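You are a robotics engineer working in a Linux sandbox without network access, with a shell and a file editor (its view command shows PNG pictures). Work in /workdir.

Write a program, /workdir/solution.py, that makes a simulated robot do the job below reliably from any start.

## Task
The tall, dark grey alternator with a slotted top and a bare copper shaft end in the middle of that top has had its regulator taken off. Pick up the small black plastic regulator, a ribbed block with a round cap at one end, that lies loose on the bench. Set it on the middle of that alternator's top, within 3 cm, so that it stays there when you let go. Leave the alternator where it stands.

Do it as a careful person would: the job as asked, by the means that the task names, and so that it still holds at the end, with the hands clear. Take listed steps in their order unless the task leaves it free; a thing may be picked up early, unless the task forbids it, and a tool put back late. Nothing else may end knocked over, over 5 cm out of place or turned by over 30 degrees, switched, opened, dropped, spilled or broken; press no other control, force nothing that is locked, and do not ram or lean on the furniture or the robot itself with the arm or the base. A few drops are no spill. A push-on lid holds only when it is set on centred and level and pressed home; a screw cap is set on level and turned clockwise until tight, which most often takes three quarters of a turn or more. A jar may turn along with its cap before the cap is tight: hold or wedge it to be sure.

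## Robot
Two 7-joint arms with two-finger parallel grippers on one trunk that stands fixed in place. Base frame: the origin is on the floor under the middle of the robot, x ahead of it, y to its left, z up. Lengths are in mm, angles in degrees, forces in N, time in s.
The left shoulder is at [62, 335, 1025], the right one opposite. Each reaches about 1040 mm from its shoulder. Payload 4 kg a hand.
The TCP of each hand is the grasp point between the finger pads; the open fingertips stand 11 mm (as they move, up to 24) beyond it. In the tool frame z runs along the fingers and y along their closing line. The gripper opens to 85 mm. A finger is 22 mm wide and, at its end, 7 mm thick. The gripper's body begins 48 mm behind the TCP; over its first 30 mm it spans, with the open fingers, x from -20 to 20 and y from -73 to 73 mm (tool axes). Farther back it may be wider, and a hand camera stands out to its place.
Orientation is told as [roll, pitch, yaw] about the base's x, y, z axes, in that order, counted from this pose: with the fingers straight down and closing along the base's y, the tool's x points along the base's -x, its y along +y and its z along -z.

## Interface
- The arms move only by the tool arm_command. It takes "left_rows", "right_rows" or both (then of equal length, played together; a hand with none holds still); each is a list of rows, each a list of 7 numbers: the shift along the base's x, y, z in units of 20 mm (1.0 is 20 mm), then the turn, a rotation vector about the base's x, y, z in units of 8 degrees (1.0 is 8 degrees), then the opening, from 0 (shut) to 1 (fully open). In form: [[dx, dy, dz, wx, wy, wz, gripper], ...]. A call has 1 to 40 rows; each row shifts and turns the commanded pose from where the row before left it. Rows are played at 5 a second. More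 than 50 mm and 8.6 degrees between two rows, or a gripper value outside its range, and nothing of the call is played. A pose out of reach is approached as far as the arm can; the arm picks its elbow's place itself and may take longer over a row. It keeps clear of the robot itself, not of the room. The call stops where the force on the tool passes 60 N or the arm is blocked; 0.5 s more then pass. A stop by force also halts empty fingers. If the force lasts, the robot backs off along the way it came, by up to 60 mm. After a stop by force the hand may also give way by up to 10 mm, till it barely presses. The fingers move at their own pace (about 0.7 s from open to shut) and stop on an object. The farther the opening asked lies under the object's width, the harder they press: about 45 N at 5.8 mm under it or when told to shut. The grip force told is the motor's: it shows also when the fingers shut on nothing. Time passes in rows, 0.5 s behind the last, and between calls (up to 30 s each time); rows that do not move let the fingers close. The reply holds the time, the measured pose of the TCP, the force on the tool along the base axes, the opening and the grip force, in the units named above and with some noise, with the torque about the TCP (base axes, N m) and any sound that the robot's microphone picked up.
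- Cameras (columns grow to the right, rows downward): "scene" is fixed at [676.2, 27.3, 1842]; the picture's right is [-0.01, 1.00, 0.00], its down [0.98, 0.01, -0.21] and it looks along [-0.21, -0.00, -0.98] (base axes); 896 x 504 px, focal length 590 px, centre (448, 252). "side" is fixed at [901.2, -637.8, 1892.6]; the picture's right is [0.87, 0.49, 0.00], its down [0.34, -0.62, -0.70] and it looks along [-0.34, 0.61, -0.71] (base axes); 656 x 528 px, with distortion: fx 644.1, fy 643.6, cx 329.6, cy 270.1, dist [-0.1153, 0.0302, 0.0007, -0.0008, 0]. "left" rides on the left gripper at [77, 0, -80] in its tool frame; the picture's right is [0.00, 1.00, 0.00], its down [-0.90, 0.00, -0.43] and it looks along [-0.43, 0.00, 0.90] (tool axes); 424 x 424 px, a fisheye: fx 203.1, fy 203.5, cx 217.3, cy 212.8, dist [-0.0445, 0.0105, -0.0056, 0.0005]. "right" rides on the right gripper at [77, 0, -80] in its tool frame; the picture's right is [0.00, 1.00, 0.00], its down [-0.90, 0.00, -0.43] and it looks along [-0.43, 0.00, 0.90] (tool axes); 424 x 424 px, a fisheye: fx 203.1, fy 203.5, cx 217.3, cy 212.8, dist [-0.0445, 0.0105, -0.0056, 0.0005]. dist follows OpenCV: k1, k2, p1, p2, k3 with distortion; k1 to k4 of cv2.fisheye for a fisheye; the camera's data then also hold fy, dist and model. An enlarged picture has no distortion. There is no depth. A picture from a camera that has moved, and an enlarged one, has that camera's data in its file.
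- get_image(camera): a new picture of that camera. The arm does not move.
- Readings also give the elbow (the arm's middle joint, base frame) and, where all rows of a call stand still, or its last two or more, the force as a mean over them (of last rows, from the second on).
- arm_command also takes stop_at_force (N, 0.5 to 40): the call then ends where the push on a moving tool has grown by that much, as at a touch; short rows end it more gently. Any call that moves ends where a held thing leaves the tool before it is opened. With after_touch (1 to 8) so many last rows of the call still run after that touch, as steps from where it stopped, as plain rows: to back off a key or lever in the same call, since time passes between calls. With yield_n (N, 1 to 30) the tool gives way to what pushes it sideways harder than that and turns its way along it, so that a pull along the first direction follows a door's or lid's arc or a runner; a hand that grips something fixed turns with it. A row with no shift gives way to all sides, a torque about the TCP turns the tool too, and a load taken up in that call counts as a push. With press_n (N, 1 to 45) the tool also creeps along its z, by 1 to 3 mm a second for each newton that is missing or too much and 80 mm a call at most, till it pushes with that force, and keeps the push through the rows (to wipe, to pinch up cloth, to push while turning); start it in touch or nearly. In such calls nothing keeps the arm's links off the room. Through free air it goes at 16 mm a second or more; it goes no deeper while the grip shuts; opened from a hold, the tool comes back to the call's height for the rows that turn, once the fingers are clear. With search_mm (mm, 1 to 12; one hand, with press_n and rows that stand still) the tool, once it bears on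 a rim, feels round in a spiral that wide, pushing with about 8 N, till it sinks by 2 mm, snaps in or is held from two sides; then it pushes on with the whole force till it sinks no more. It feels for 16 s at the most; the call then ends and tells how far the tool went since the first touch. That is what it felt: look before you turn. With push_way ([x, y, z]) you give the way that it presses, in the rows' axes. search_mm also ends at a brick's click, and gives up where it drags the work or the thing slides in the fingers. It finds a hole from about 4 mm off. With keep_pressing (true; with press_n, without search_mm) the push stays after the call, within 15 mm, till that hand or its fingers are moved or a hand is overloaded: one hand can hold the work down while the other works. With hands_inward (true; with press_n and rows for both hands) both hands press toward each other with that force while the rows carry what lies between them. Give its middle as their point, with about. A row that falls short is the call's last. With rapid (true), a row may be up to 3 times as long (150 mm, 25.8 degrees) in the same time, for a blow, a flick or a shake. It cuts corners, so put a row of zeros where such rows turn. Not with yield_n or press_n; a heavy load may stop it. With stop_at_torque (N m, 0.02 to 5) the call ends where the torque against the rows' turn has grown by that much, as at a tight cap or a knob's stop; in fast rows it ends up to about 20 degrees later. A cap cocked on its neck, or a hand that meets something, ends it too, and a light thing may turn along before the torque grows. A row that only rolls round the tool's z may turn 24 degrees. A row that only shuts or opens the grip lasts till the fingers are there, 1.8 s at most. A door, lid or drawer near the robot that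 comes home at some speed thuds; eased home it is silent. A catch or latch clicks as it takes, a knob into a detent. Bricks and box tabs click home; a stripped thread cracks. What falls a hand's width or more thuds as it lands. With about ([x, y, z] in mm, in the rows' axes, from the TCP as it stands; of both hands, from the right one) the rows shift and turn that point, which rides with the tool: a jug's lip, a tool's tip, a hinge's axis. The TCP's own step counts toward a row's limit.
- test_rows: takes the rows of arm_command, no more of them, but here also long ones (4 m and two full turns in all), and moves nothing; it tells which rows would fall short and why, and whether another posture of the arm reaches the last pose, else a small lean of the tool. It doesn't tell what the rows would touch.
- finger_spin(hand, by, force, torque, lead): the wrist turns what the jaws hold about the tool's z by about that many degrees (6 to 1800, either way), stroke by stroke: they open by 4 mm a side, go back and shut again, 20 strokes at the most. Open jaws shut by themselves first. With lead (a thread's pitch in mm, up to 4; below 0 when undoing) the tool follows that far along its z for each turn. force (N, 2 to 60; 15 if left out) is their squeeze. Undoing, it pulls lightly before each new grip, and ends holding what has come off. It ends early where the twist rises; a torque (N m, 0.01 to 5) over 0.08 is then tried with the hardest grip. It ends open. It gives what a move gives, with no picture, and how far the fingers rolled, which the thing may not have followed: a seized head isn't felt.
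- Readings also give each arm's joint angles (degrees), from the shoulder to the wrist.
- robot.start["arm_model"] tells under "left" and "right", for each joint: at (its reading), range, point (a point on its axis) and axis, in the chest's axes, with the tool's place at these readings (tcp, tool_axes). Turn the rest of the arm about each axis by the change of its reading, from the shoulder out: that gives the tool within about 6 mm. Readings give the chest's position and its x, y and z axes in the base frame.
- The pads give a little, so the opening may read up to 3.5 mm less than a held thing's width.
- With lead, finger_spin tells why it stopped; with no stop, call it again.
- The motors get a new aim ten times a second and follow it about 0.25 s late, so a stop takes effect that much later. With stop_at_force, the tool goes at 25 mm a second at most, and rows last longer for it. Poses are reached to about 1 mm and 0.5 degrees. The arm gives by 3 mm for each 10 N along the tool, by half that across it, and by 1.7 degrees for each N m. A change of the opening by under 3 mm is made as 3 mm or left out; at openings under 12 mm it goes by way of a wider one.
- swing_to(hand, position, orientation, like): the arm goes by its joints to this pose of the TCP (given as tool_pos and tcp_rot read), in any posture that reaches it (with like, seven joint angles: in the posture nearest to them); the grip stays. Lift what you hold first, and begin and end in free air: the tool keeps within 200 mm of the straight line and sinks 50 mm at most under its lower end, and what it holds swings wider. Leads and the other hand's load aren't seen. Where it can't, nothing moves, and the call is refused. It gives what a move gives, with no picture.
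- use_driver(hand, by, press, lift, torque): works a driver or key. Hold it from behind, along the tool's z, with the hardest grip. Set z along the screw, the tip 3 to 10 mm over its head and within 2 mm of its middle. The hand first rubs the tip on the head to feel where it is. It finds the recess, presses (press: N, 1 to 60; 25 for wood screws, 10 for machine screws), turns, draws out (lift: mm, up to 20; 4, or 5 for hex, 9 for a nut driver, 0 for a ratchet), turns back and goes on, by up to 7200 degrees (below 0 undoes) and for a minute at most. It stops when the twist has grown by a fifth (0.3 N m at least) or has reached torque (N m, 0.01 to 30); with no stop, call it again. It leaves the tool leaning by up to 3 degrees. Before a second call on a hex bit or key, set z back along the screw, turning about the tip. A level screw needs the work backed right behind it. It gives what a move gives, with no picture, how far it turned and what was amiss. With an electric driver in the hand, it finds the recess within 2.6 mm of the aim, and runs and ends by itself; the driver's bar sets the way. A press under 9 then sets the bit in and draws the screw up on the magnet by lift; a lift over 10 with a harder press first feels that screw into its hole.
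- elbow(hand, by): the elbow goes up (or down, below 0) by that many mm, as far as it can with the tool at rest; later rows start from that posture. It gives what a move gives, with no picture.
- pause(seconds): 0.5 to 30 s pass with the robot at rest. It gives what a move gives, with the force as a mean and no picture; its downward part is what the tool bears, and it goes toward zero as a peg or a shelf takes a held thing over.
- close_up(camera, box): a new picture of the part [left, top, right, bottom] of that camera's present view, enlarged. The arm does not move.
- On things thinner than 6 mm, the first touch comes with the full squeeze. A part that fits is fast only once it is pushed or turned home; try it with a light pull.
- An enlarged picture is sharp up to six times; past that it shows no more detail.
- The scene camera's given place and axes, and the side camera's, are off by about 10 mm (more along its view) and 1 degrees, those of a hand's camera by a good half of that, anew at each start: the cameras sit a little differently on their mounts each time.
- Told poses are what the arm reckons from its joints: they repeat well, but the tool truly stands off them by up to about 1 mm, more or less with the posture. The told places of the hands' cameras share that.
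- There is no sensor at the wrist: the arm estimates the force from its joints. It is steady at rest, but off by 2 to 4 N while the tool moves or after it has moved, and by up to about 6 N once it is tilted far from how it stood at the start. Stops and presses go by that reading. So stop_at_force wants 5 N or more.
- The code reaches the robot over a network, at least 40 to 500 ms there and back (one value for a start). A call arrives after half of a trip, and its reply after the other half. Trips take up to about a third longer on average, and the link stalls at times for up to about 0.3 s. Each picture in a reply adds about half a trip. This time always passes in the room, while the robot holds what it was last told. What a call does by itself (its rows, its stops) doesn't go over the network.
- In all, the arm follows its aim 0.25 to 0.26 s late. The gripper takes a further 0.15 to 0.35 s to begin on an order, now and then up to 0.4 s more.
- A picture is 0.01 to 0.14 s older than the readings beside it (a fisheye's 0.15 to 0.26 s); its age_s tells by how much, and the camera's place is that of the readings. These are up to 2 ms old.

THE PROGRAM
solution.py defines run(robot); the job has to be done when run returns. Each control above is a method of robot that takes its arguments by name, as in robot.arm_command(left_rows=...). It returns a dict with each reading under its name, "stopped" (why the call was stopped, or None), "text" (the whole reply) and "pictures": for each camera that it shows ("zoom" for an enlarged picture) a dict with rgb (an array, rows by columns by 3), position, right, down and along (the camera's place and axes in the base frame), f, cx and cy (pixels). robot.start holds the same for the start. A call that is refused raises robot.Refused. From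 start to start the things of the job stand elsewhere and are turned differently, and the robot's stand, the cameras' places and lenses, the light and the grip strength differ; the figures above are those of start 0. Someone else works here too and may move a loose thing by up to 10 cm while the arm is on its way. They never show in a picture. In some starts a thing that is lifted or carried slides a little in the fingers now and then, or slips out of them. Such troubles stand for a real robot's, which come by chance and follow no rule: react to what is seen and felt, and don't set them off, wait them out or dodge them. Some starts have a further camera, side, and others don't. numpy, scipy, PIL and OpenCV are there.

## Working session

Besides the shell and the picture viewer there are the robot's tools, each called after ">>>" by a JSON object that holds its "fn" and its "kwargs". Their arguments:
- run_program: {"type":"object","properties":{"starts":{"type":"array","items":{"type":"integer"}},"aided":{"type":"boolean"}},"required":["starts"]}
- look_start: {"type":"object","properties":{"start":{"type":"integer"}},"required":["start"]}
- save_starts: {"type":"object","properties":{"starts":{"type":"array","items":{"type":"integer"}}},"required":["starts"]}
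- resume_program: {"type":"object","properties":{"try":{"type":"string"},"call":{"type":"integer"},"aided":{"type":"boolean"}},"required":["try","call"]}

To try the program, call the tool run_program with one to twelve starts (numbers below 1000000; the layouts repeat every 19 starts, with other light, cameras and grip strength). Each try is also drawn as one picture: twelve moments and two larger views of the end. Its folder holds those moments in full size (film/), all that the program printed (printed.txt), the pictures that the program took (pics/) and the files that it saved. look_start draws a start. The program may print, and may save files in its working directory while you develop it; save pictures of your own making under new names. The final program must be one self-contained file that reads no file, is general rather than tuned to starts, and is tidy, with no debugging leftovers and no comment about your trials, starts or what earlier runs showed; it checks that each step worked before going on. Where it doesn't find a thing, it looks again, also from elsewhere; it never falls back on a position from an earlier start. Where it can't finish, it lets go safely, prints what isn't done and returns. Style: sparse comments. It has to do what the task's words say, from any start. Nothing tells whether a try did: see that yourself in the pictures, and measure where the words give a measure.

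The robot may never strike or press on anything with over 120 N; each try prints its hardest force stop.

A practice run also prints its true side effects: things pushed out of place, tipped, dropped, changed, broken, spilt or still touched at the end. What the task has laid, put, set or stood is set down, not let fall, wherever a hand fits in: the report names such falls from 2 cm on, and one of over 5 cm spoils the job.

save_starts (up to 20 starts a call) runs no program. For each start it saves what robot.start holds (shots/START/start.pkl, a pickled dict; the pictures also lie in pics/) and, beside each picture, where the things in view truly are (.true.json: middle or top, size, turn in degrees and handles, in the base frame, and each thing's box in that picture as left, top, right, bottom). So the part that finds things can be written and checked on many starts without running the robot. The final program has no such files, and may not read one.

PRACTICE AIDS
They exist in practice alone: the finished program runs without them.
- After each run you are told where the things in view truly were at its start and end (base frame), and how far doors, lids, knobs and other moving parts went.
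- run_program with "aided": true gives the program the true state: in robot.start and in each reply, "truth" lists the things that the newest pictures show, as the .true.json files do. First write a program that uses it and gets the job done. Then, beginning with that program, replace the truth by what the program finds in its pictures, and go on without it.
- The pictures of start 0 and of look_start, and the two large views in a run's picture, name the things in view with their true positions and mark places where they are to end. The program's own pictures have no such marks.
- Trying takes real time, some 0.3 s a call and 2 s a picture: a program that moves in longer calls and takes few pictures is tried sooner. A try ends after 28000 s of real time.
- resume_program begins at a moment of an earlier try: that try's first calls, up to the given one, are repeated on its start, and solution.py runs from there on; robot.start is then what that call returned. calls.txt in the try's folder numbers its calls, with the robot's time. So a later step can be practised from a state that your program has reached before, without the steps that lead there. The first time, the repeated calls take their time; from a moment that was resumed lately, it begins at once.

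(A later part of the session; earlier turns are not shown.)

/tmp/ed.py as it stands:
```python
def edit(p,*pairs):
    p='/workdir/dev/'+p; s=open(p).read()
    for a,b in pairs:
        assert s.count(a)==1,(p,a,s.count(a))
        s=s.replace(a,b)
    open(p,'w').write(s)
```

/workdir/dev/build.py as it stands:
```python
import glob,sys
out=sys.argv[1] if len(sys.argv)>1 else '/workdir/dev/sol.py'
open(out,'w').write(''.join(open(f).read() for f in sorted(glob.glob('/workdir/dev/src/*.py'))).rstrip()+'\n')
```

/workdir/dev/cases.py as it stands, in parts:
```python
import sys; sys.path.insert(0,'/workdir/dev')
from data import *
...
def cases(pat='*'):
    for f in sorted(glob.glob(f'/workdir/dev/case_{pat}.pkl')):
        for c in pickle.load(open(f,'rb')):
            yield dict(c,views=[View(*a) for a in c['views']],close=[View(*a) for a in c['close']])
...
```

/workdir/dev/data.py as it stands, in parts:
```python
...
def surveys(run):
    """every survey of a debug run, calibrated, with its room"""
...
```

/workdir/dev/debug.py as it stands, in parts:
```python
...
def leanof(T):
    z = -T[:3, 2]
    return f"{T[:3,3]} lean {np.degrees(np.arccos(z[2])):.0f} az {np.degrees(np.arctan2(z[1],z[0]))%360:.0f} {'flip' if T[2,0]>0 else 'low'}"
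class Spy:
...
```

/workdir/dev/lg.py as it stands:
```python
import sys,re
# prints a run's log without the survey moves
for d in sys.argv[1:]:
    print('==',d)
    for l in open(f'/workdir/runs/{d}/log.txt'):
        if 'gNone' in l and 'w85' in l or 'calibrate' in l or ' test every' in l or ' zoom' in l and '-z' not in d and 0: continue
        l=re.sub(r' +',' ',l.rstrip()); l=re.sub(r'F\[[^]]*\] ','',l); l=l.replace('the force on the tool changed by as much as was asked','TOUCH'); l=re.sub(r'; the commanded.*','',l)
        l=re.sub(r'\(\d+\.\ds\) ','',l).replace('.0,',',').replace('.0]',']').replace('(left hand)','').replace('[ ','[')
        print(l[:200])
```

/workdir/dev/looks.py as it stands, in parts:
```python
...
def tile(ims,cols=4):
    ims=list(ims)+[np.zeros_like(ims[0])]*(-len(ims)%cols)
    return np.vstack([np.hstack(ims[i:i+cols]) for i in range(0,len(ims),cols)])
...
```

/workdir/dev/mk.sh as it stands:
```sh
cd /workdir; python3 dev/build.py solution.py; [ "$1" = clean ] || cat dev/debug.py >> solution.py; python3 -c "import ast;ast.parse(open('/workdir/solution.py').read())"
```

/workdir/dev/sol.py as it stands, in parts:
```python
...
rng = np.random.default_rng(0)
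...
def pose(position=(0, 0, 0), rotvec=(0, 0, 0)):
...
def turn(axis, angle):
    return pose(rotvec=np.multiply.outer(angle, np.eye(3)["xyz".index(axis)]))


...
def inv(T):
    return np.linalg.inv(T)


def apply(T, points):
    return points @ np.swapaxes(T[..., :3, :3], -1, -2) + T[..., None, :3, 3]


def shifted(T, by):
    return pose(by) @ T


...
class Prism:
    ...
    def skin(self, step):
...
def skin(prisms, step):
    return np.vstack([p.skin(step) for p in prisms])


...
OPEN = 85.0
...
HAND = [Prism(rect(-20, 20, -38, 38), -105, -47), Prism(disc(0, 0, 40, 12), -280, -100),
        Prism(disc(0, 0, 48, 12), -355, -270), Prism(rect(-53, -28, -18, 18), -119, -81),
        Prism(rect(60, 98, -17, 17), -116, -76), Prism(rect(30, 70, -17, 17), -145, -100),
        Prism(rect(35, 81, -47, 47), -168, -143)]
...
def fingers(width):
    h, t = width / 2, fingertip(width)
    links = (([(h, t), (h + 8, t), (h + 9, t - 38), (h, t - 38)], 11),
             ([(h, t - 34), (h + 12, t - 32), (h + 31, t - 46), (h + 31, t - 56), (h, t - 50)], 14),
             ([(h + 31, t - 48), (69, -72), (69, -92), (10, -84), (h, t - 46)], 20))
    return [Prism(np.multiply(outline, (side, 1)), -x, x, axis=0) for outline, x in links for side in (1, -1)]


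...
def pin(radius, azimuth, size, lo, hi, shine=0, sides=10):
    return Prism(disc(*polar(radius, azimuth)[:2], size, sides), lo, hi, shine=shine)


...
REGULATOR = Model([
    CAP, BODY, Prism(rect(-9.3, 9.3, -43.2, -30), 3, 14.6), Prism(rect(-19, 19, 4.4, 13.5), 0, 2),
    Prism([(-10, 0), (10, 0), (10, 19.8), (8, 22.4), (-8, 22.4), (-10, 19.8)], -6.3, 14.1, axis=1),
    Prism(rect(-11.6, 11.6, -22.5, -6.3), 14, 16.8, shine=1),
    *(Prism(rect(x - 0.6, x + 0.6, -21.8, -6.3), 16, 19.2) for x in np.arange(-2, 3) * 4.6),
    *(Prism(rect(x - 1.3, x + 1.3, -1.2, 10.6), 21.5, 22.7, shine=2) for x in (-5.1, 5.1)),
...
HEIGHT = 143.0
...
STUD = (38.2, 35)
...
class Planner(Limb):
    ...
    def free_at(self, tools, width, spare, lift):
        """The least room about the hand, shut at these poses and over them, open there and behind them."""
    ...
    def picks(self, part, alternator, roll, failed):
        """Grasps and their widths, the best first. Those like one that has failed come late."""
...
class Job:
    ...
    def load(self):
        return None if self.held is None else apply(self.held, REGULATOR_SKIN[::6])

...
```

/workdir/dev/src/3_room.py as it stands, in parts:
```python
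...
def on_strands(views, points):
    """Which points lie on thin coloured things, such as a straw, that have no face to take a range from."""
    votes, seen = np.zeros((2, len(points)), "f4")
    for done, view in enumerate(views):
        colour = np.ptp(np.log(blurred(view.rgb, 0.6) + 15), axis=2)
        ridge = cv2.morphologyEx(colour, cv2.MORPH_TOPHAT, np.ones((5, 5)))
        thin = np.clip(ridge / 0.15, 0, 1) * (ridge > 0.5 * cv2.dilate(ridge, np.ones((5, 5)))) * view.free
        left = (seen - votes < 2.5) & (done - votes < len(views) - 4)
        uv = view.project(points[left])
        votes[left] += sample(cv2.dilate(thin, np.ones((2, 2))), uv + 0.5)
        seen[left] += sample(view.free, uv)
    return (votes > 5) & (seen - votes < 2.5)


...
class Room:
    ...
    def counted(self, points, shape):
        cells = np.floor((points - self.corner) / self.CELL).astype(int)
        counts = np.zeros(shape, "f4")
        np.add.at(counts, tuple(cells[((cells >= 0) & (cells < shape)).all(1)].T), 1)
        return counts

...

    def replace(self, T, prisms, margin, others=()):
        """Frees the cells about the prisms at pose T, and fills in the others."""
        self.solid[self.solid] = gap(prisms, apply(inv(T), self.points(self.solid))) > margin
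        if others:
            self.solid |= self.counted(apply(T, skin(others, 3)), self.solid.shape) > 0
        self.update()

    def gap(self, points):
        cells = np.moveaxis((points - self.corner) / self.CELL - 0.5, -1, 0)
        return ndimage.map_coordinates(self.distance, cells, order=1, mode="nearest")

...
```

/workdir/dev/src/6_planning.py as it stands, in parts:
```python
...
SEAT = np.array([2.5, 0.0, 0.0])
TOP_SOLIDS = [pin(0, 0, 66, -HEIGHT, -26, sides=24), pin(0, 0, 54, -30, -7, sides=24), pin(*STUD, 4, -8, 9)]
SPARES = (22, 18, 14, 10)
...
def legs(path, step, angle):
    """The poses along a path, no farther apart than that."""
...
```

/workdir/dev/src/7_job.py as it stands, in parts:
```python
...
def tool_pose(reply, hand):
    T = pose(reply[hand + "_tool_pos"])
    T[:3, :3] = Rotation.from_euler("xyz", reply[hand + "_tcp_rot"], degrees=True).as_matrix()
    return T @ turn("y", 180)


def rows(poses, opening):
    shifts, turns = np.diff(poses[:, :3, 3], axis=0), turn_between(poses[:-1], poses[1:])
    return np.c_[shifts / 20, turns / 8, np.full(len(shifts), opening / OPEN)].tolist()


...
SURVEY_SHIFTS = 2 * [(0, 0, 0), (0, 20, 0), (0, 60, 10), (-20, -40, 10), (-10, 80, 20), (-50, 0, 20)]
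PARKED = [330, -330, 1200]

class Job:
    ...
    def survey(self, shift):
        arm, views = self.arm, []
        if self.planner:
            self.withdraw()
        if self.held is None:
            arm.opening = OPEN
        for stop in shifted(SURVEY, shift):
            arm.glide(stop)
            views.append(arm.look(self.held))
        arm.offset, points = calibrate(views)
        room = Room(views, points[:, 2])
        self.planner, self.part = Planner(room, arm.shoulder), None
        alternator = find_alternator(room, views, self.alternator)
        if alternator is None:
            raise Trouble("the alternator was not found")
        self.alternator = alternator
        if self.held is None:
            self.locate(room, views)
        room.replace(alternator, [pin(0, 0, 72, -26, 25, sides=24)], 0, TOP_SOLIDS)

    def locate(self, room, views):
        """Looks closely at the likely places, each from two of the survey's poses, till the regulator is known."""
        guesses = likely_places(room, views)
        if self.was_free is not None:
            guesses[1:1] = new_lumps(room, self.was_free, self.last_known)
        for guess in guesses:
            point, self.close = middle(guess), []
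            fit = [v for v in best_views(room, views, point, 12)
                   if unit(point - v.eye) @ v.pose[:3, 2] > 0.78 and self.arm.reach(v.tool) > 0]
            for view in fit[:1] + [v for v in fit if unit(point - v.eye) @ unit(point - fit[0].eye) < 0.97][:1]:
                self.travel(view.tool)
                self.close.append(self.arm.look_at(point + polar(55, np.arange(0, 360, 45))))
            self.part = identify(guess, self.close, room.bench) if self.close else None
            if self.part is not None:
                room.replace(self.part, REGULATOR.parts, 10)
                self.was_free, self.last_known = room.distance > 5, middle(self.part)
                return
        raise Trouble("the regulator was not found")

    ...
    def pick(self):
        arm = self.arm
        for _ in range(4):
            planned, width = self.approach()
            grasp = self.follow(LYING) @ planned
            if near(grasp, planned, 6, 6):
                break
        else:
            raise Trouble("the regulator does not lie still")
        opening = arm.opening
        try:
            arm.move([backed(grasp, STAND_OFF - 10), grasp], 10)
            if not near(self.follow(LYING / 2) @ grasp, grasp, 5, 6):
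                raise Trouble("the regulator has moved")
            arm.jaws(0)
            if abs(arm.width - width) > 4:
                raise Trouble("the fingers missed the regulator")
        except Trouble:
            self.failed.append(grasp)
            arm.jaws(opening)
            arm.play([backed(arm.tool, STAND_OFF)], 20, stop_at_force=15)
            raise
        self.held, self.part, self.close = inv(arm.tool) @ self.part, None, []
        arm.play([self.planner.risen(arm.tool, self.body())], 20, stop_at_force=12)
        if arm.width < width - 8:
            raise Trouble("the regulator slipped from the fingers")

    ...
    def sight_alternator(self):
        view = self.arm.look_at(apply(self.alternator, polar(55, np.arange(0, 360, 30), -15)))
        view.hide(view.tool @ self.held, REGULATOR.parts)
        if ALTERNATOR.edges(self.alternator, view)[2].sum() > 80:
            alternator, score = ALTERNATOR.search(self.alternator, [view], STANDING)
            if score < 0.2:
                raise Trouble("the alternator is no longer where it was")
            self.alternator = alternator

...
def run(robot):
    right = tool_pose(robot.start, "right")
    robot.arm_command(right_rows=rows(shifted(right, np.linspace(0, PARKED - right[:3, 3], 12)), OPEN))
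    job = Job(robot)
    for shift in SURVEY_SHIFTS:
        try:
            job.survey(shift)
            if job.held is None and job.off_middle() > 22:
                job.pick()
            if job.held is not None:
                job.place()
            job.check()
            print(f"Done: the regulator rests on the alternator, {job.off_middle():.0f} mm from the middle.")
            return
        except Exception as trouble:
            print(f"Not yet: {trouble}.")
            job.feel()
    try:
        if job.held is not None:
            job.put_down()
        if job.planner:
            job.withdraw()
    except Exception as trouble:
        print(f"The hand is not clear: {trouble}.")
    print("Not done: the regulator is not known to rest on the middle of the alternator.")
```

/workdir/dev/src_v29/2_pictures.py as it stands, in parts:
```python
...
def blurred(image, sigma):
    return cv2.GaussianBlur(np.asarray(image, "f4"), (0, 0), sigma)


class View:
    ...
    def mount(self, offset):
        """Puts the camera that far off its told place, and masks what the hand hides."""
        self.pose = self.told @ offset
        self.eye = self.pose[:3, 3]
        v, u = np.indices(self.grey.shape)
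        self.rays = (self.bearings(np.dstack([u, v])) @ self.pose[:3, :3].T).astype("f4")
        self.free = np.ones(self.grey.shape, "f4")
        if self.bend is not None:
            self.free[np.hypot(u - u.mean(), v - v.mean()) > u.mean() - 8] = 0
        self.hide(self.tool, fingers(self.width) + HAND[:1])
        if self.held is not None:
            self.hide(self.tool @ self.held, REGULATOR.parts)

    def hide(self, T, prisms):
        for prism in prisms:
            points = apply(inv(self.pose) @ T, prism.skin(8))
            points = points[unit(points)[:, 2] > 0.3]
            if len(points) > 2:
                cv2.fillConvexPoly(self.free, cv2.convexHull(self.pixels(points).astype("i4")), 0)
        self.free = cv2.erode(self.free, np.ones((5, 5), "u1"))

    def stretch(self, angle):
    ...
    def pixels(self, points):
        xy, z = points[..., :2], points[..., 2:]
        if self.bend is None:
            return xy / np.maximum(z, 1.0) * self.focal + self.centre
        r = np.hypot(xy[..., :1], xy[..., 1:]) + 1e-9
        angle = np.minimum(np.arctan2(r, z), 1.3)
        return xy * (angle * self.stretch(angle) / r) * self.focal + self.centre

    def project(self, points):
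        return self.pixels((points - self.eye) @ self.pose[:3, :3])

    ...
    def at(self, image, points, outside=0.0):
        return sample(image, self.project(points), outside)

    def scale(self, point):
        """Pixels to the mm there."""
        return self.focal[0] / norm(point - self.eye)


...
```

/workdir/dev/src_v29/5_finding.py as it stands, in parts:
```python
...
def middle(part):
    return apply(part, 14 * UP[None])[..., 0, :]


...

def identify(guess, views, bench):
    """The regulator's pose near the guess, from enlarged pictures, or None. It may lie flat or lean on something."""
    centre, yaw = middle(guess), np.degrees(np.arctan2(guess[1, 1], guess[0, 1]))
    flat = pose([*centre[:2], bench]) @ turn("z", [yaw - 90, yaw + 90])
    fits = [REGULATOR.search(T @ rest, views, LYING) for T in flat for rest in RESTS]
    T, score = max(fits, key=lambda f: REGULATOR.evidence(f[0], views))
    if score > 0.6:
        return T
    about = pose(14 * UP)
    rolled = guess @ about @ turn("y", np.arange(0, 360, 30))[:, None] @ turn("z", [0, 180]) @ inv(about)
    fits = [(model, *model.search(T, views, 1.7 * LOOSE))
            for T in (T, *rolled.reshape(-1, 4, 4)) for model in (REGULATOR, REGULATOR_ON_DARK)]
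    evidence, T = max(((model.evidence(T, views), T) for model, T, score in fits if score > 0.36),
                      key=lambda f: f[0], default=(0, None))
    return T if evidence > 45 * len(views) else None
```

View /tmp/a.png

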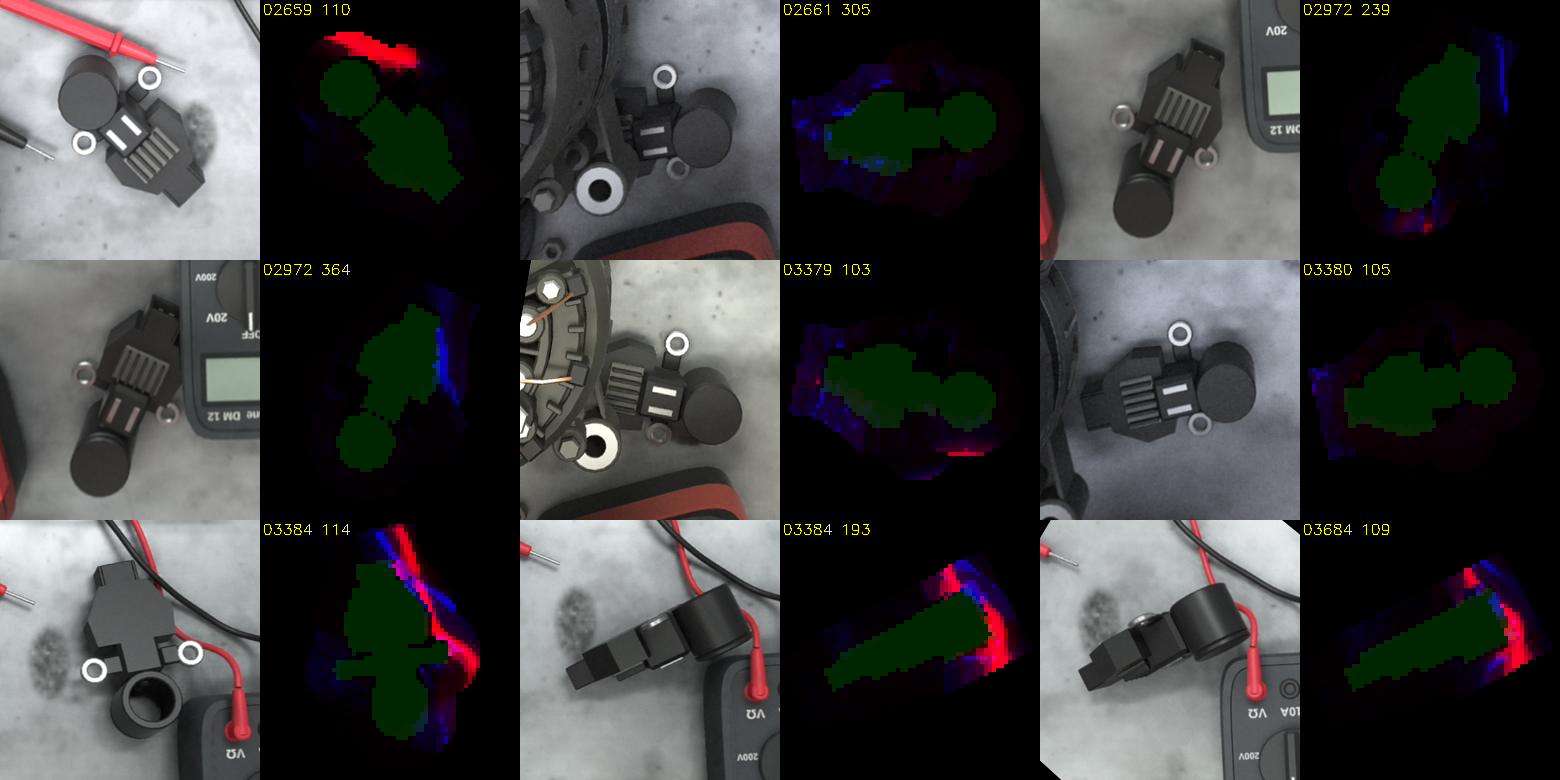

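```bash
cd /workdir/dev; cp -r src src_v36; PYTHONPATH=/tmp python3 - <<'E'
from ed import edit
edit('src/2_pictures.py',
('''        self.hide(self.tool, fingers(self.width) + HAND[:1])
        if self.held is not None:
            self.hide(self.tool @ self.held, REGULATOR.parts)

    def hide(self, T, prisms):
        for prism in prisms:
''','''        self.free = self.free_of(self.tool, fingers(self.width) + HAND[:1])
        if self.held is not None:
            self.free = self.free_of(self.tool @ self.held, REGULATOR.parts)

    def free_of(self, T, prisms):
        free = self.free.copy()
        for prism in prisms:
'''),
('''                cv2.fillConvexPoly(self.free, cv2.convexHull(self.pixels(points).astype("i4")), 0)
        self.free = cv2.erode(self.free, np.ones((5, 5), "u1"))
''','''                cv2.fillConvexPoly(free, cv2.convexHull(self.pixels(points).astype("i4")), 0)
        return cv2.erode(free, np.ones((5, 5), "u1"))

    def coloured(self, size):
        """How much more colour each pixel has than the ground about it, in things thinner than that many pixels."""
        colour = np.ptp(np.log(blurred(self.rgb, 0.6) + 15), axis=2)
        return cv2.morphologyEx(colour, cv2.MORPH_TOPHAT, np.ones((size, size)))
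'''))
edit('src/3_room.py',
('''        colour = np.ptp(np.log(blurred(view.rgb, 0.6) + 15), axis=2)
        ridge = cv2.morphologyEx(colour, cv2.MORPH_TOPHAT, np.ones((5, 5)))
''','''        ridge = view.coloured(5)
'''),
('''    def replace(self, T, prisms, margin, others=()):
        """Frees the cells about the prisms at pose T, and fills in the others."""
        self.solid[self.solid] = gap(prisms, apply(inv(T), self.points(self.solid))) > margin
        if others:
            self.solid |= self.counted(apply(T, skin(others, 3)), self.solid.shape) > 0
''','''    def replace(self, T, prisms, margin, points):
        """Frees the cells about the prisms at pose T, and fills those of the points."""
        self.solid[self.solid] = gap(prisms, apply(inv(T), self.points(self.solid))) > margin
        self.solid |= self.counted(points, self.solid.shape) > 0
'''))
edit('src/5_finding.py',
('''def identify(guess, views, bench):''','''def leads_beside(part, views):
    """Points about the regulator that lie on thin coloured or dark things, which the fingers must not pinch."""
    points = rng.uniform([-45, -58, -15], [45, 58, 43], (80000, 3))
    points = apply(part, points[np.abs(gap(REGULATOR.parts, points) - 8) < 6.5])
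    votes, seen = np.zeros((2, len(points)))
    for view in views:
        size = 2 * max(int(3.5 * view.scale(middle(part))), 2) + 1
        dark = cv2.morphologyEx(blurred(view.log, 0.6), cv2.MORPH_BLACKHAT, np.ones((size, size)))
        thin = np.clip(np.maximum(view.coloured(2 * size - 1) / 0.25, dark / 0.4), 0, 1)
        weight = view.at(view.free_of(part, REGULATOR.parts), points) * (3 if view.bend is None else 1)
        votes += weight * view.at(thin, points)
        seen += weight
    return points[votes > 0.68 * np.maximum(seen, 6)]


def identify(guess, views, bench):'''))
edit('src/6_planning.py',
('''TOP_SOLIDS = [pin(0, 0, 66, -HEIGHT, -26, sides=24), pin(0, 0, 54, -30, -7, sides=24), pin(*STUD, 4, -8, 9)]''',
'''TOP_SKIN = skin([pin(0, 0, 66, -HEIGHT, -26, sides=24), pin(0, 0, 54, -30, -7, sides=24), pin(*STUD, 4, -8, 9)], 3)'''))
edit('src/7_job.py',
('0, TOP_SOLIDS)','0, apply(alternator, TOP_SKIN))'),
('room.replace(self.part, REGULATOR.parts, 10)','room.replace(self.part, REGULATOR.parts, 10, leads_beside(self.part, views + self.close))'),
('view.hide(view.tool @ self.held, REGULATOR.parts)','view.free = view.free_of(view.tool @ self.held, REGULATOR.parts)'),
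('if abs(arm.width - width) > 4:','if not -6 < arm.width - width < 4:'),
('PARKED = [330, -330, 1200]','PARKED = pose([300, -620, 1220]) @ turn("z", -80) @ turn("y", 180)'),
('''    right = tool_pose(robot.start, "right")
    robot.arm_command(right_rows=rows(shifted(right, np.linspace(0, PARKED - right[:3, 3], 12)), OPEN))
''','''    right = tool_pose(robot.start, "right")
    robot.arm_command(right_rows=rows(np.array([right, *legs([right, PARKED], 35, 6)]), OPEN))
'''))
E
cat > /tmp/t42.py <<'E'
import sys; sys.path.insert(0,'/workdir/dev')
from cases import *
from looks import tile
ims=[]
for c in cases('*'):
    t=time.time(); p=leads_beside(c['part'],c['views']+c['close']); p=p[p[:,2]>c['bench']+5]
    cells=np.unique(np.floor((p-[350,-450,c['bench']+5])/4),axis=0)
    if len(cells): print(c['run'],c['n'],len(p),len(cells),round(time.time()-t,1),flush=True)
    if len(cells)>3:
        v=c['close'][0]; im=v.rgb[...,::-1].copy()
        for u in v.project(p): cv2.circle(im,(int(u[0]),int(u[1])),1,(0,255,0),-1)
        cv2.putText(im,c['run'][:3]+c['run'][9:]+' '+str(c['n']),(4,14),0,0.5,(0,255,255),1); ims.append(cv2.resize(im,(380,380)))
cv2.imwrite('/tmp/a.png',tile(ims,4))
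E
python3 /tmp/t42.py
```

```text
026_start59 110 786 174 0.6
026_start61 305 27 20 0.7
026_start61 367 2 2 0.5
026_start67 109 2 1 0.5
029_start69 48 2 2 0.5
029_start72 171 11 6 0.5
029_start72 239 39 20 0.5
029_start72 301 133 47 0.5
029_start72 364 27 16 0.5
033_start79 48 4 4 0.5
033_start79 103 112 41 0.5
033_start81 47 1 1 0.5
033_start83 46 1 1 0.5
033_start84 114 837 237 0.5
033_start84 193 1156 320 0.5
033_start84 239 798 234 0.5
033_start84 316 3 1 0.5
036_start84 50 731 210 0.5
036_start84 109 838 233 0.5
```

View /tmp/a.png

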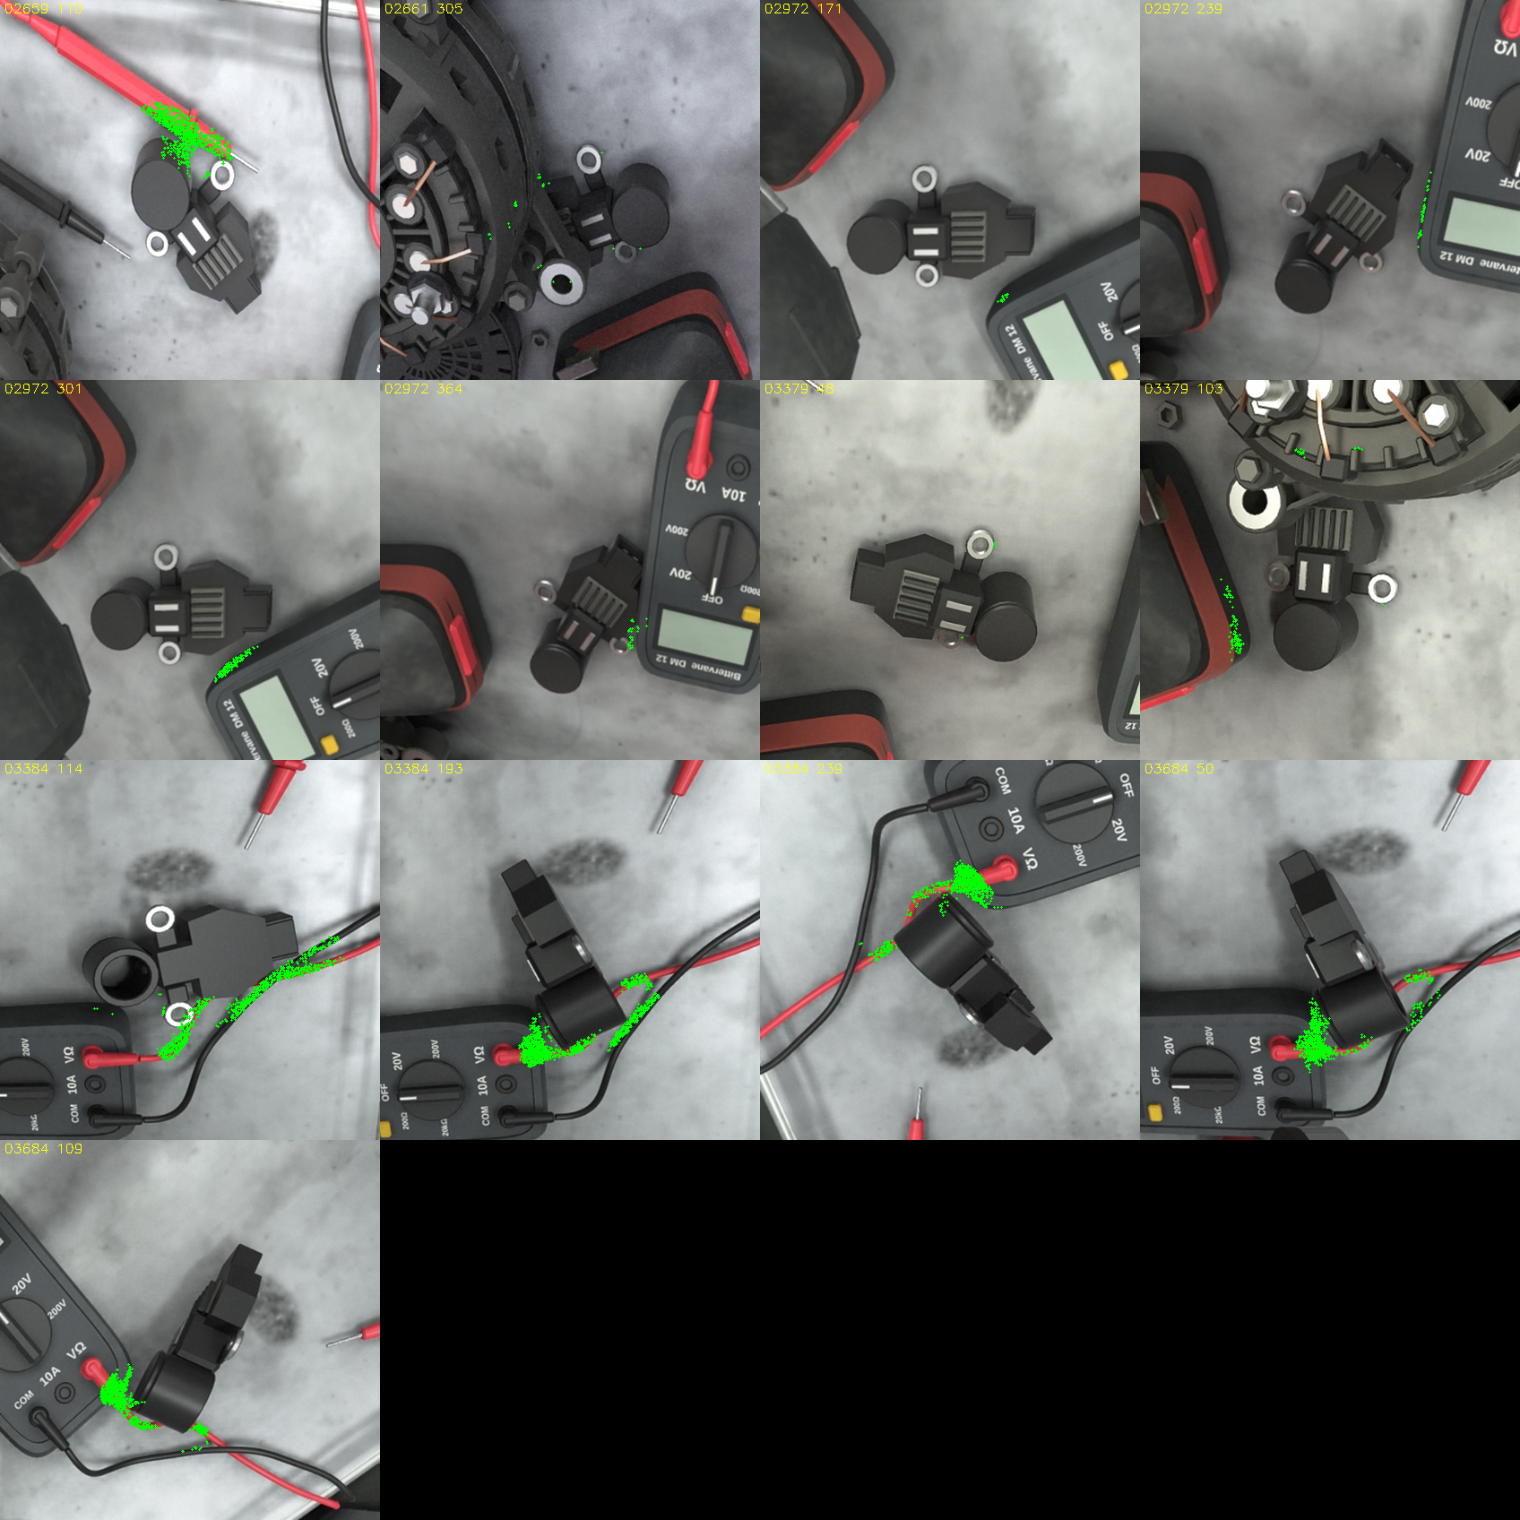

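```bash
cd /workdir; cat > /tmp/t43.py <<'E'
import sys; sys.path.insert(0,'/workdir/dev')
from cases import *
get,n=surveys('036_start84'); s=get(1); room=s['room']
c=list(cases('036_start84'))[1]
alt=pose([626,-108,1024.7],[0,0,12])
room.replace(c['part'],REGULATOR.parts,10,leads_beside(c['part'],c['views']+c['close']))
room.replace(alt,[pin(0,0,72,-26,25,sides=24)],0,apply(alt,TOP_SKIN))
P=Planner(room,np.array([62,335,1025.]))
def leanof(T):
    z = -T[:3, 2]
    return f"{T[:3,3]} lean {np.degrees(np.arccos(z[2])):.0f} az {np.degrees(np.arctan2(z[1],z[0]))%360:.0f} {'flip' if T[2,0]>0 else 'low'}"
failed=[]
for k in range(3):
    p=P.picks(c['part'],alt,0,failed)
    for T,w in p[:6]: print(w,leanof(T),P.free_at(T[None],w,10,4))
    failed.append(p[0][0]); print()
E
python3 /tmp/t43.py; sh dev/mk.sh
```

```text
19 [605.39  79.37 913.89] lean 1 az 60 flip [14.45]
19 [605.19  79.32 915.36] lean 2 az 114 flip [16.07]
19 [605.11  79.25 914.55] lean 2 az 121 low [17.36]
19 [604.96  79.61 914.58] lean 5 az 114 low [18.5]
28 [590.96 116.03 939.65] lean 3 az 130 flip [-2.08]
28 [591.48 116.33 939.07] lean 3 az 99 flip [-2.43]

19 [604.95  79.48 914.16] lean 2 az 124 low [17.03]
19 [605.27  78.9  913.74] lean 2 az 116 low [17.84]
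19 [605.33  79.18 915.28] lean 1 az 102 flip [14.64]
19 [605.31  79.61 916.81] lean 2 az 80 flip [16.21]
28 [591.31 116.05 939.37] lean 2 az 113 flip [-2.22]
28 [591.11 116.51 939.42] lean 4 az 115 flip [-2.37]

19 [603.01  83.47 926.54] lean 20 az 116 low [9.93]
19 [605.31  79.3  914.98] lean 3 az 111 flip [17.72]
19 [605.2   79.21 914.94] lean 3 az 115 flip [16.27]
19 [605.15  79.12 913.82] lean 1 az 114 low [17.29]
28 [591.18 116.09 939.42] lean 3 az 119 flip [-2.12]
28 [591.26 115.9  937.98] lean 2 az 122 flip [-2.55]
```

>>> {"fn": "resume_program", "kwargs": {"try": "033_start84", "call": 144, "aided": true}}

```text
start 84: the program ran to its end; ended at 1215 s after 274 calls; force stops 0; side effects: none; picture: runs/037_start84/film.png
truly, at the start (base frame, mm): spare regulator middle [661.0, 76.0, 894.0], turned -86.0 degrees; dirty alternator middle [625.0, -108.0, 956.0], turned -78.0 degrees; red test probe middle [534.0, 1.0, 885.0], turned -22.0 degrees; black test probe middle [569.0, -61.0, 885.0], turned -26.0 degrees; cross bit middle [563.0, 260.0, 890.0], turned -103.0 degrees; cross bit middle [563.0, 274.0, 890.0], turned -105.0 degrees; red tool tin middle [571.0, 262.0, 892.0], turned -19.0 degrees; red test lead middle [501.0, 35.0, 831.0]; flat bit middle [602.0, 246.0, 890.0], turned -114.0 degrees; wrench socket middle [737.0, 113.0, 1070.0], turned to 0.0 degrees (shut 0.0, open 360.0); multimeter dial middle [653.0, 162.0, 915.0], turned to 0.0 degrees (shut -100.0, open 100.0); flat bit middle [601.0, 257.0, 890.0], turned -117.0 degrees; red tin lid middle [591.0, 319.0, 892.0], turned to 180.0 degrees (shut 0.0, open 180.0); digital multimeter middle [662.0, 163.0, 901.0], turned -86.0 degrees; yellow hold button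 middle [678.0, 184.0, 912.0], slid to -0.0 (shut 0.0, open 2.0); black test lead middle [501.0, 4.0, 806.0]
truly, at the end (base frame, mm): spare regulator middle [627.0, -106.0, 1037.0], turned 49.0 degrees; dirty alternator middle [625.0, -108.0, 956.0], turned -78.0 degrees; cordless impact wrench middle [769.0, -7.0, 1013.0], turned 105.0 degrees; wrench socket middle [737.0, 113.0, 1070.0], turned to 0.0 degrees (shut 0.0, open 360.0); battery release button middle [761.0, 24.0, 914.0], slid to -0.0 (shut 0.0, open 2.0); black test probe middle [568.0, -61.0, 885.0], turned -28.0 degrees; red test probe middle [534.0, 1.0, 885.0], turned -22.0 degrees; wrench battery middle [774.0, -24.0, 901.0], turned 105.0 degrees; multimeter dial middle [654.0, 164.0, 915.0], turned to -0.0 degrees (shut -100.0, open 100.0); small nut middle [754.0, -90.0, 882.0], turned -90.0 degrees; vented cover middle [739.0, -155.0, 891.0], turned -82.0 degrees; yellow hold button middle [679.0, 185.0, 912.0], slid to -0.0 (shut 0.0, open 2.0); digital multimeter middle [664.0, 164.0, 901.0], turned -87.0 degrees; claw rotor middle [901.0, -93.0, 944.0], turned -120.0 degrees; red spray button middle [727.0, 334.0, 1079.0], slid to -0.0 (shut 0.0, open 2.0); big LED bulb middle [979.0, 22.0, 996.0], turned -90.0 degrees
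truly, parts that move: wrench socket turns from 0 (shut) to 360 (open) degrees: 0 at the start, 0 to 0 on the way, 0 at the end; multimeter dial turns from -100 (shut) to 100 (open) degrees: 0 at the start, 0 to 0 on the way, -0 at the end; red tin lid turns from 0 (shut) to 180 (open) degrees: 180 at the start, 180 to 180 on the way, 180 at the end; yellow hold button slides from 0 (shut) to 2 (open) mm: -0 at the start, -0 to -0 on the way, -0 at the end; battery release button slides from 0 (shut) to 2 (open) mm: -0 at the start, -0 to -0 on the way, -0 at the end; red spray button slides from 0 (shut) to 2 (open) mm: -0 at the start, -0 to -0 on the way, -0 at the end
Not yet: the regulator is no longer where it was.
Not yet: the regulator had to be set down for a new grasp.
Not yet: the regulator slipped from the fingers.
Done: the regulator rests on the alternator, 2 mm from the middle.
```

```bash
cd /workdir; python3 dev/lg.py 037_start84 | grep -v 'zoom\|elbow' | grep -v 'g15.*w85\| [13]v score\|gNone.*w84' | awk '!/15rows/ || /stopped/' | cut -c1-200; sed -n 1,4p runs/037_start84/calls.txt | cut -c1-200; python3 - <<'E'
import pickle
d=pickle.load(open('/workdir/runs/037_start84/data.pkl','rb'))
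print(d['calls'][0][2]['text'])
E
```

```text
== 037_start84
 find_alternator bench 881.8 [626.1 -107.8 1024.6] rpy [-0. -0. 12.1] true [625, -108, 956]
 likely_places [479.3 516.8 890.6]/168 [599.1 103.7 891. ]/168
 route 33 poses left 29.8
 identify #42 1 views none true [[599, 99, 905], 117, 90]
 route 38 poses left 14.5
 route 26 poses left 26.1
 identify #51 2 views score 0.42 0.15 [602.7 99.3 889.2] tilt 83 true [[599, 99, 905], 117, 90]
 picks 4
 w19 [604.6 77.9 910.8] lean 9 az 203 flip roll 32 slack -1.1 open 41
 w19 [604.4 78.3 911.1] lean 8 az 203 flip roll 32 slack -1.4 open 41
 w19 [604.4 77.5 910.9] lean 9 az 200 low roll -147 slack -1.0 open 41
 route 22 poses left 8.8
#53 556.1s 6rows gNone [647.6 33.6 1212.2] lean 25 az 159 flip q567 [18, 88, 68] w41.2 | reg [599, 99, 905] yaw 117.0 tilt 90
#55 567.7s 7rows g15 [597.6 74. 965. ] lean 8 az 206 low q567 [16, 72, 27] w41.2 | reg [599, 99, 905] yaw 117.0 tilt 90
>> Not yet: the regulator is no longer where it was.
 route 22 poses left 15.3
#59 582.8s 7rows g15 [664.6 69.6 1211.3] lean 30 az 160 flip q567 [6, 76, -6] w41.2 | reg [599, 99, 905] yaw 117.0 tilt 90
 find_alternator bench 881.7 [625.9 -107.7 1024.6] rpy [-0. -0. 12.1] true [625, -108, 956]
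 likely_places [598.6 104.5 890.9]/168
 new_lumps [605.2 81.7 899.5]/19 [557.7 244.9 898. ]/14
 route 34 poses left 33.4
 route 15 poses left 39.3
 identify #104 2 views score 0.64 0.16 [597.8 99.4 901.1] tilt 89 true [[599, 99, 905], 117, 90]
 picks 8
 w19 [603.6 79.1 911.3] lean 2 az 133 flip roll 37 slack 11.3 open 41
 w19 [603.5 79.2 912.2] lean 7 az 122 flip roll 40 slack 11.6 open 41
 w19 [603.5 79.1 911. ] lean 1 az 172 low roll -143 slack 11.0 open 41
 route 22 poses left 12.9
#106 708.7s 6rows gNone [666.4 88.7 1211.9] lean 30 az 161 flip q567 [3, 76, -3] w41.2 | reg [599, 99, 905] yaw 117.0 tilt 90
#108 720.3s 7rows g15 [602.4 80.9 967. ] lean 2 az 135 flip q567 [7, 77, 33] w41.2 | reg [599, 99, 905] yaw 117.0 tilt 90
 picks 8
 w19 [604.8 78.4 915.6] lean 2 az 110 flip roll 38 slack 15.1 open 41
 w19 [604.6 78.7 914.3] lean 2 az 110 flip roll 39 slack 15.0 open 41
 w19 [605.4 77.1 916.3] lean 15 az 300 flip roll -145 slack 10.3 open 41
 route 3 poses left 10.9
#112 743.8s 6rows gNone [602.4 80.8 966.8] lean 2 az 135 flip q567 [7, 77, 33] w41.2 | reg [599, 99, 905] yaw 117.0 tilt 90
#113 745.5s 3rows g15 [603.6 80.4 970.2] lean 2 az 107 flip q567 [6, 78, 34] w41.2 | reg [599, 99, 905] yaw 117.0 tilt 90
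 fit_regulator #115 2v score 1.38 err [-0.2 0.2 1.5] tilt 90/90 yaw 117/117.0
 fit_regulator #115 2v score 1.37 err [-0.1 0.2 1.6] tilt 90/90 yaw 116/117.0
#116 753.2s 4rows g10 [604.7 78.9 914.6] lean 2 az 93 flip q567 [7, 71, 34] w41.2 | reg [599, 99, 905] yaw 117.0 tilt 90
#119 762.2s 6rows gNone [604.7 78.6 915.5] lean 2 az 88 flip q567 [7, 72, 34] w14.7 | reg [601, 100, 905] yaw 119.0 tilt 91
#120 763.2s 1rows g12 [605. 79.1 923.1] lean 2 az 88 flip q567 [7, 72, 34] w14.7 | reg [601, 100, 913] yaw 119.0 tilt 91
 seat none
 righting [606.4 41.8 926.6] lean 52 az 171 flip merit -21 tilt 49
 route 69 poses left -2.2
#125 786.3s 9rows g15 [606.7 41.3 963.5] lean 52 az 171 flip q567 [67, -16, -50] w14.7 | reg [614, 61, 953] yaw 21.0 tilt 50
#128 796.8s 9rows g5 [606.9 41.5 924.3] lean 52 az 171 flip q567 [-30, -14, 53] w15.2 | reg [614, 62, 913] yaw 21.0 tilt 50 stopped in row 7 : TOUCH
#129 799.3s 6rows gNone [606.9 41.4 924.3] lean 52 az 171 flip q567 [-30, -14, 53] w29.2 | reg [610, 60, 911] yaw 22.0 tilt 40
#130 802.1s 3rows g15 [564.2 48.5 957.9] lean 52 az 171 flip q567 [-34, -11, 56] w29.2 | reg [610, 78, 894] yaw 20.0 tilt 0
>> Not yet: the regulator had to be set down for a new grasp.
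 route 38 poses left 14.8
#134 821.6s 8rows g15 [625.3 184.1 1220.2] lean 20 az 180 flip q567 [-20, 92, -84] w29.2 | reg [610, 78, 894] yaw 20.0 tilt 0
 find_alternator bench 882.2 [626.2 -108.2 1024.3] rpy [-0. -0. 12.] true [625, -108, 956]
 likely_places [609.8 78. 895.8]/0 [570.1 -350.4 888.4]/168 [484.6 555.2 892.5]/168
 new_lumps [610. 78.8 890.8]/5
 route 46 poses left 60.0
 route 21 poses left 60.0
 identify #182 2 views score 0.75 0.71 [609.7 78.3 896.1] tilt 0 true [[610, 78, 894], 20, 0]
 picks 12
 w42 [614.5 65.2 911.6] lean 22 az 110 flip roll 65 slack 10.1 open 64
 w42 [614.1 66.2 911.9] lean 23 az 111 flip roll 67 slack 10.7 open 64
 w29 [599.8 103.8 916.3] lean 22 az 99 flip roll 84 slack 7.4 open 51
 route 24 poses left 31.7
#184 955.5s 6rows gNone [665.5 129.3 1221.9] lean 30 az 160 flip q567 [-18, 77, 11] w63.9 | reg [610, 78, 894] yaw 20.0 tilt 0
#186 967.8s 9rows g15 [607.8 84. 962.9] lean 22 az 110 flip q567 [-27, 58, 69] w63.9 | reg [610, 78, 894] yaw 20.0 tilt 0
#189 977.8s 4rows g10 [613.7 65. 910.9] lean 22 az 110 flip q567 [-30, 51, 71] w63.9 | reg [610, 78, 894] yaw 20.0 tilt 0
#192 988.7s 6rows gNone [613.9 65.3 911.3] lean 22 az 110 flip q567 [-30, 51, 71] w42.1 | reg [609, 78, 894] yaw 20.0 tilt 0
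#193 991.4s 7rows g12 [614.2 64.9 964.4] lean 22 az 110 flip q567 [-27, 58, 67] w0.0 | reg [589, 52, 894] yaw 57.0 tilt 0 stopped in row 3 : the held thing left the tool
>> Not yet: the regulator slipped from the fingers.
#194 993.1s 5rows gNone [614.1 65. 964.2] lean 22 az 110 flip q567 [-27, 58, 67] w0.0 | reg [589, 52, 894] yaw 57.0 tilt 0
 route 22 poses left 29.9
#196 1005.7s 7rows g15 [646.2 34.5 1211.1] lean 25 az 160 flip q567 [-4, 88, 75] w0.0 | reg [589, 52, 894] yaw 57.0 tilt 0
 find_alternator bench 881.1 [626.2 -108.2 1024.1] rpy [-0. -0. 12.1] true [625, -108, 956]
 likely_places [589.5 52.1 894.5]/0
 new_lumps [589.5 52.8 891. ]/8 [837.6 -104.3 913.1]/4 [855.4 -140.7 906.3]/11
 route 67 poses left 27.7
 route 27 poses left 33.1
 identify #244 2 views score 0.76 0.63 [589.5 52.4 894.9] tilt 0 true [[589, 52, 894], 57, 0]
 picks 10
 w42 [600.7 45.3 910.7] lean 23 az 145 flip roll 13 slack 10.0 open 64
 w42 [600.7 45.1 910.5] lean 22 az 146 flip roll 10 slack 10.0 open 64
 w29 [559.9 78.8 914.6] lean 22 az 118 flip roll 59 slack 9.6 open 51
 route 23 poses left 31.1
#246 1132.2s 6rows gNone [627.4 -5.7 1220.9] lean 25 az 159 flip q567 [-2, 92, 71] w63.9 | reg [589, 52, 894] yaw 57.0 tilt 0
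#248 1144.4s 8rows g15 [582.4 58.3 960.3] lean 24 az 145 flip q567 [-20, 39, 25] w63.9 | reg [589, 52, 894] yaw 57.0 tilt 0
#251 1153.8s 4rows g10 [601.3 44.2 910.6] lean 24 az 144 flip q567 [-23, 33, 27] w63.9 | reg [589, 52, 894] yaw 57.0 tilt 0
#254 1164.0s 6rows gNone [601.1 44.3 910.7] lean 24 az 144 flip q567 [-23, 33, 27] w42.1 | reg [589, 52, 894] yaw 57.0 tilt 0
#255 1169.8s 7rows g12 [601. 44.2 1038.4] lean 24 az 144 flip q567 [-18, 53, 21] w42.1 | reg [589, 52, 1022] yaw 57.0 tilt 0
 seat [638.1 -115.4 1053.6] lean 24 az 136 flip
 route 17 poses left 7.8
#257 1180.5s 2rows g15 [638.4 -115.5 1089.6] lean 23 az 136 flip q567 [-17, 77, 11] w42.1 | reg [627, -106, 1073] yaw 49.0 tilt 0
 fit_held #259 scores 0.67 0.58 sight 1.00 err [-0.3 0.5 -0.1] tilt 1/0 yaw 49/49.0
 search alt score 0.71 [625.2 -107.5 1024. ] rpy [-0. -0. 11.9]
 seat [638.7 -115.2 1053.4] lean 23 az 135 flip
#262 1191.0s 1rows g15 [638.7 -115.1 1090. ] lean 23 az 135 flip q567 [-18, 79, 11] w42.1 | reg [627, -106, 1074] yaw 49.0 tilt 1
#264 1196.7s 9rows g5 [638.6 -115.6 1053.5] lean 23 az 134 flip q567 [-18, 72, 12] w42.1 | reg [627, -106, 1037] yaw 49.0 tilt 1 stopped in row 7 : TOUCH
 sits_alike True
 balanced True
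#267 1200.3s 6rows gNone [638.6 -115.6 1053.5] lean 23 az 134 flip q567 [-18, 72, 12] w55.9 | reg [627, -106, 1037] yaw 49.0 tilt 0
#268 1203.2s 3rows g15 [623.5 -99.5 1104. ] lean 23 az 134 flip q567 [-17, 78, 12] w55.9 | reg [627, -106, 1037] yaw 49.0 tilt 0
 route 12 poses left 34.5
#271 1213.3s 12rows g15 [630.6 -28.5 1211.9] lean 32 az 150 flip q567 [-13, 75, 4] w55.9 | reg [627, -106, 1037] yaw 49.0 tilt 0
 fit_regulator #273 2v score 1.64 err [-0.5 -0.2 1.2] tilt 2/0 yaw 49/49.0
 fit_regulator #273 2v score 1.64 err [-0.5 -0.2 1.2] tilt 2/0 yaw 49/49.0
>> Done: the regulator rests on the alternator, 2 mm from the middle.
peak ['VmHWM:\t 517884 kB']
1 3.0 s arm_command
2 5.5 s arm_command
3 6.5 s arm_command
4 6.7 s get_image
clock: 407.9
left_tool_pos: [624.1, -37.9, 1226.2]
left_tcp_rot: [0.1, -28.1, -10.2]
left_ft_force: [2.2, -0.1, -0.7]
left_moment: [-0.09, 0.29, -0.03]
left_grip_width: 55.7
left_grasp_force: 0.0
left_joint angles: [32.6, 41.1, -31.8, 22.2, 39.4, 95.5, 149.4]
left_elbow: [294.0, 188.0, 1344.0]
right_tool_pos: [299.2, -620.1, 1219.4]
right_tcp_rot: [0.0, 0.2, -80.0]
right_ft_force: [-0.9, 1.2, -0.9]
right_moment: [-0.1, -0.19, 0.03]
right_grip_width: 85.1
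right_grasp_force: 0.1
right_joint angles: [-7.9, 14.2, 61.9, 64.4, -13.2, 108.5, 164.8]
right_elbow: [166.0, -354.0, 1431.1]
right joints allow a turn about the tool's z of: [360.0, -10.0]
chest position: [-0.0, 0.0, 1024.7]
chest axes: [[1.0, 0.0, 0.0], [0.0, 1.0, 0.0], [0.0, 0.0, 1.0]]
```

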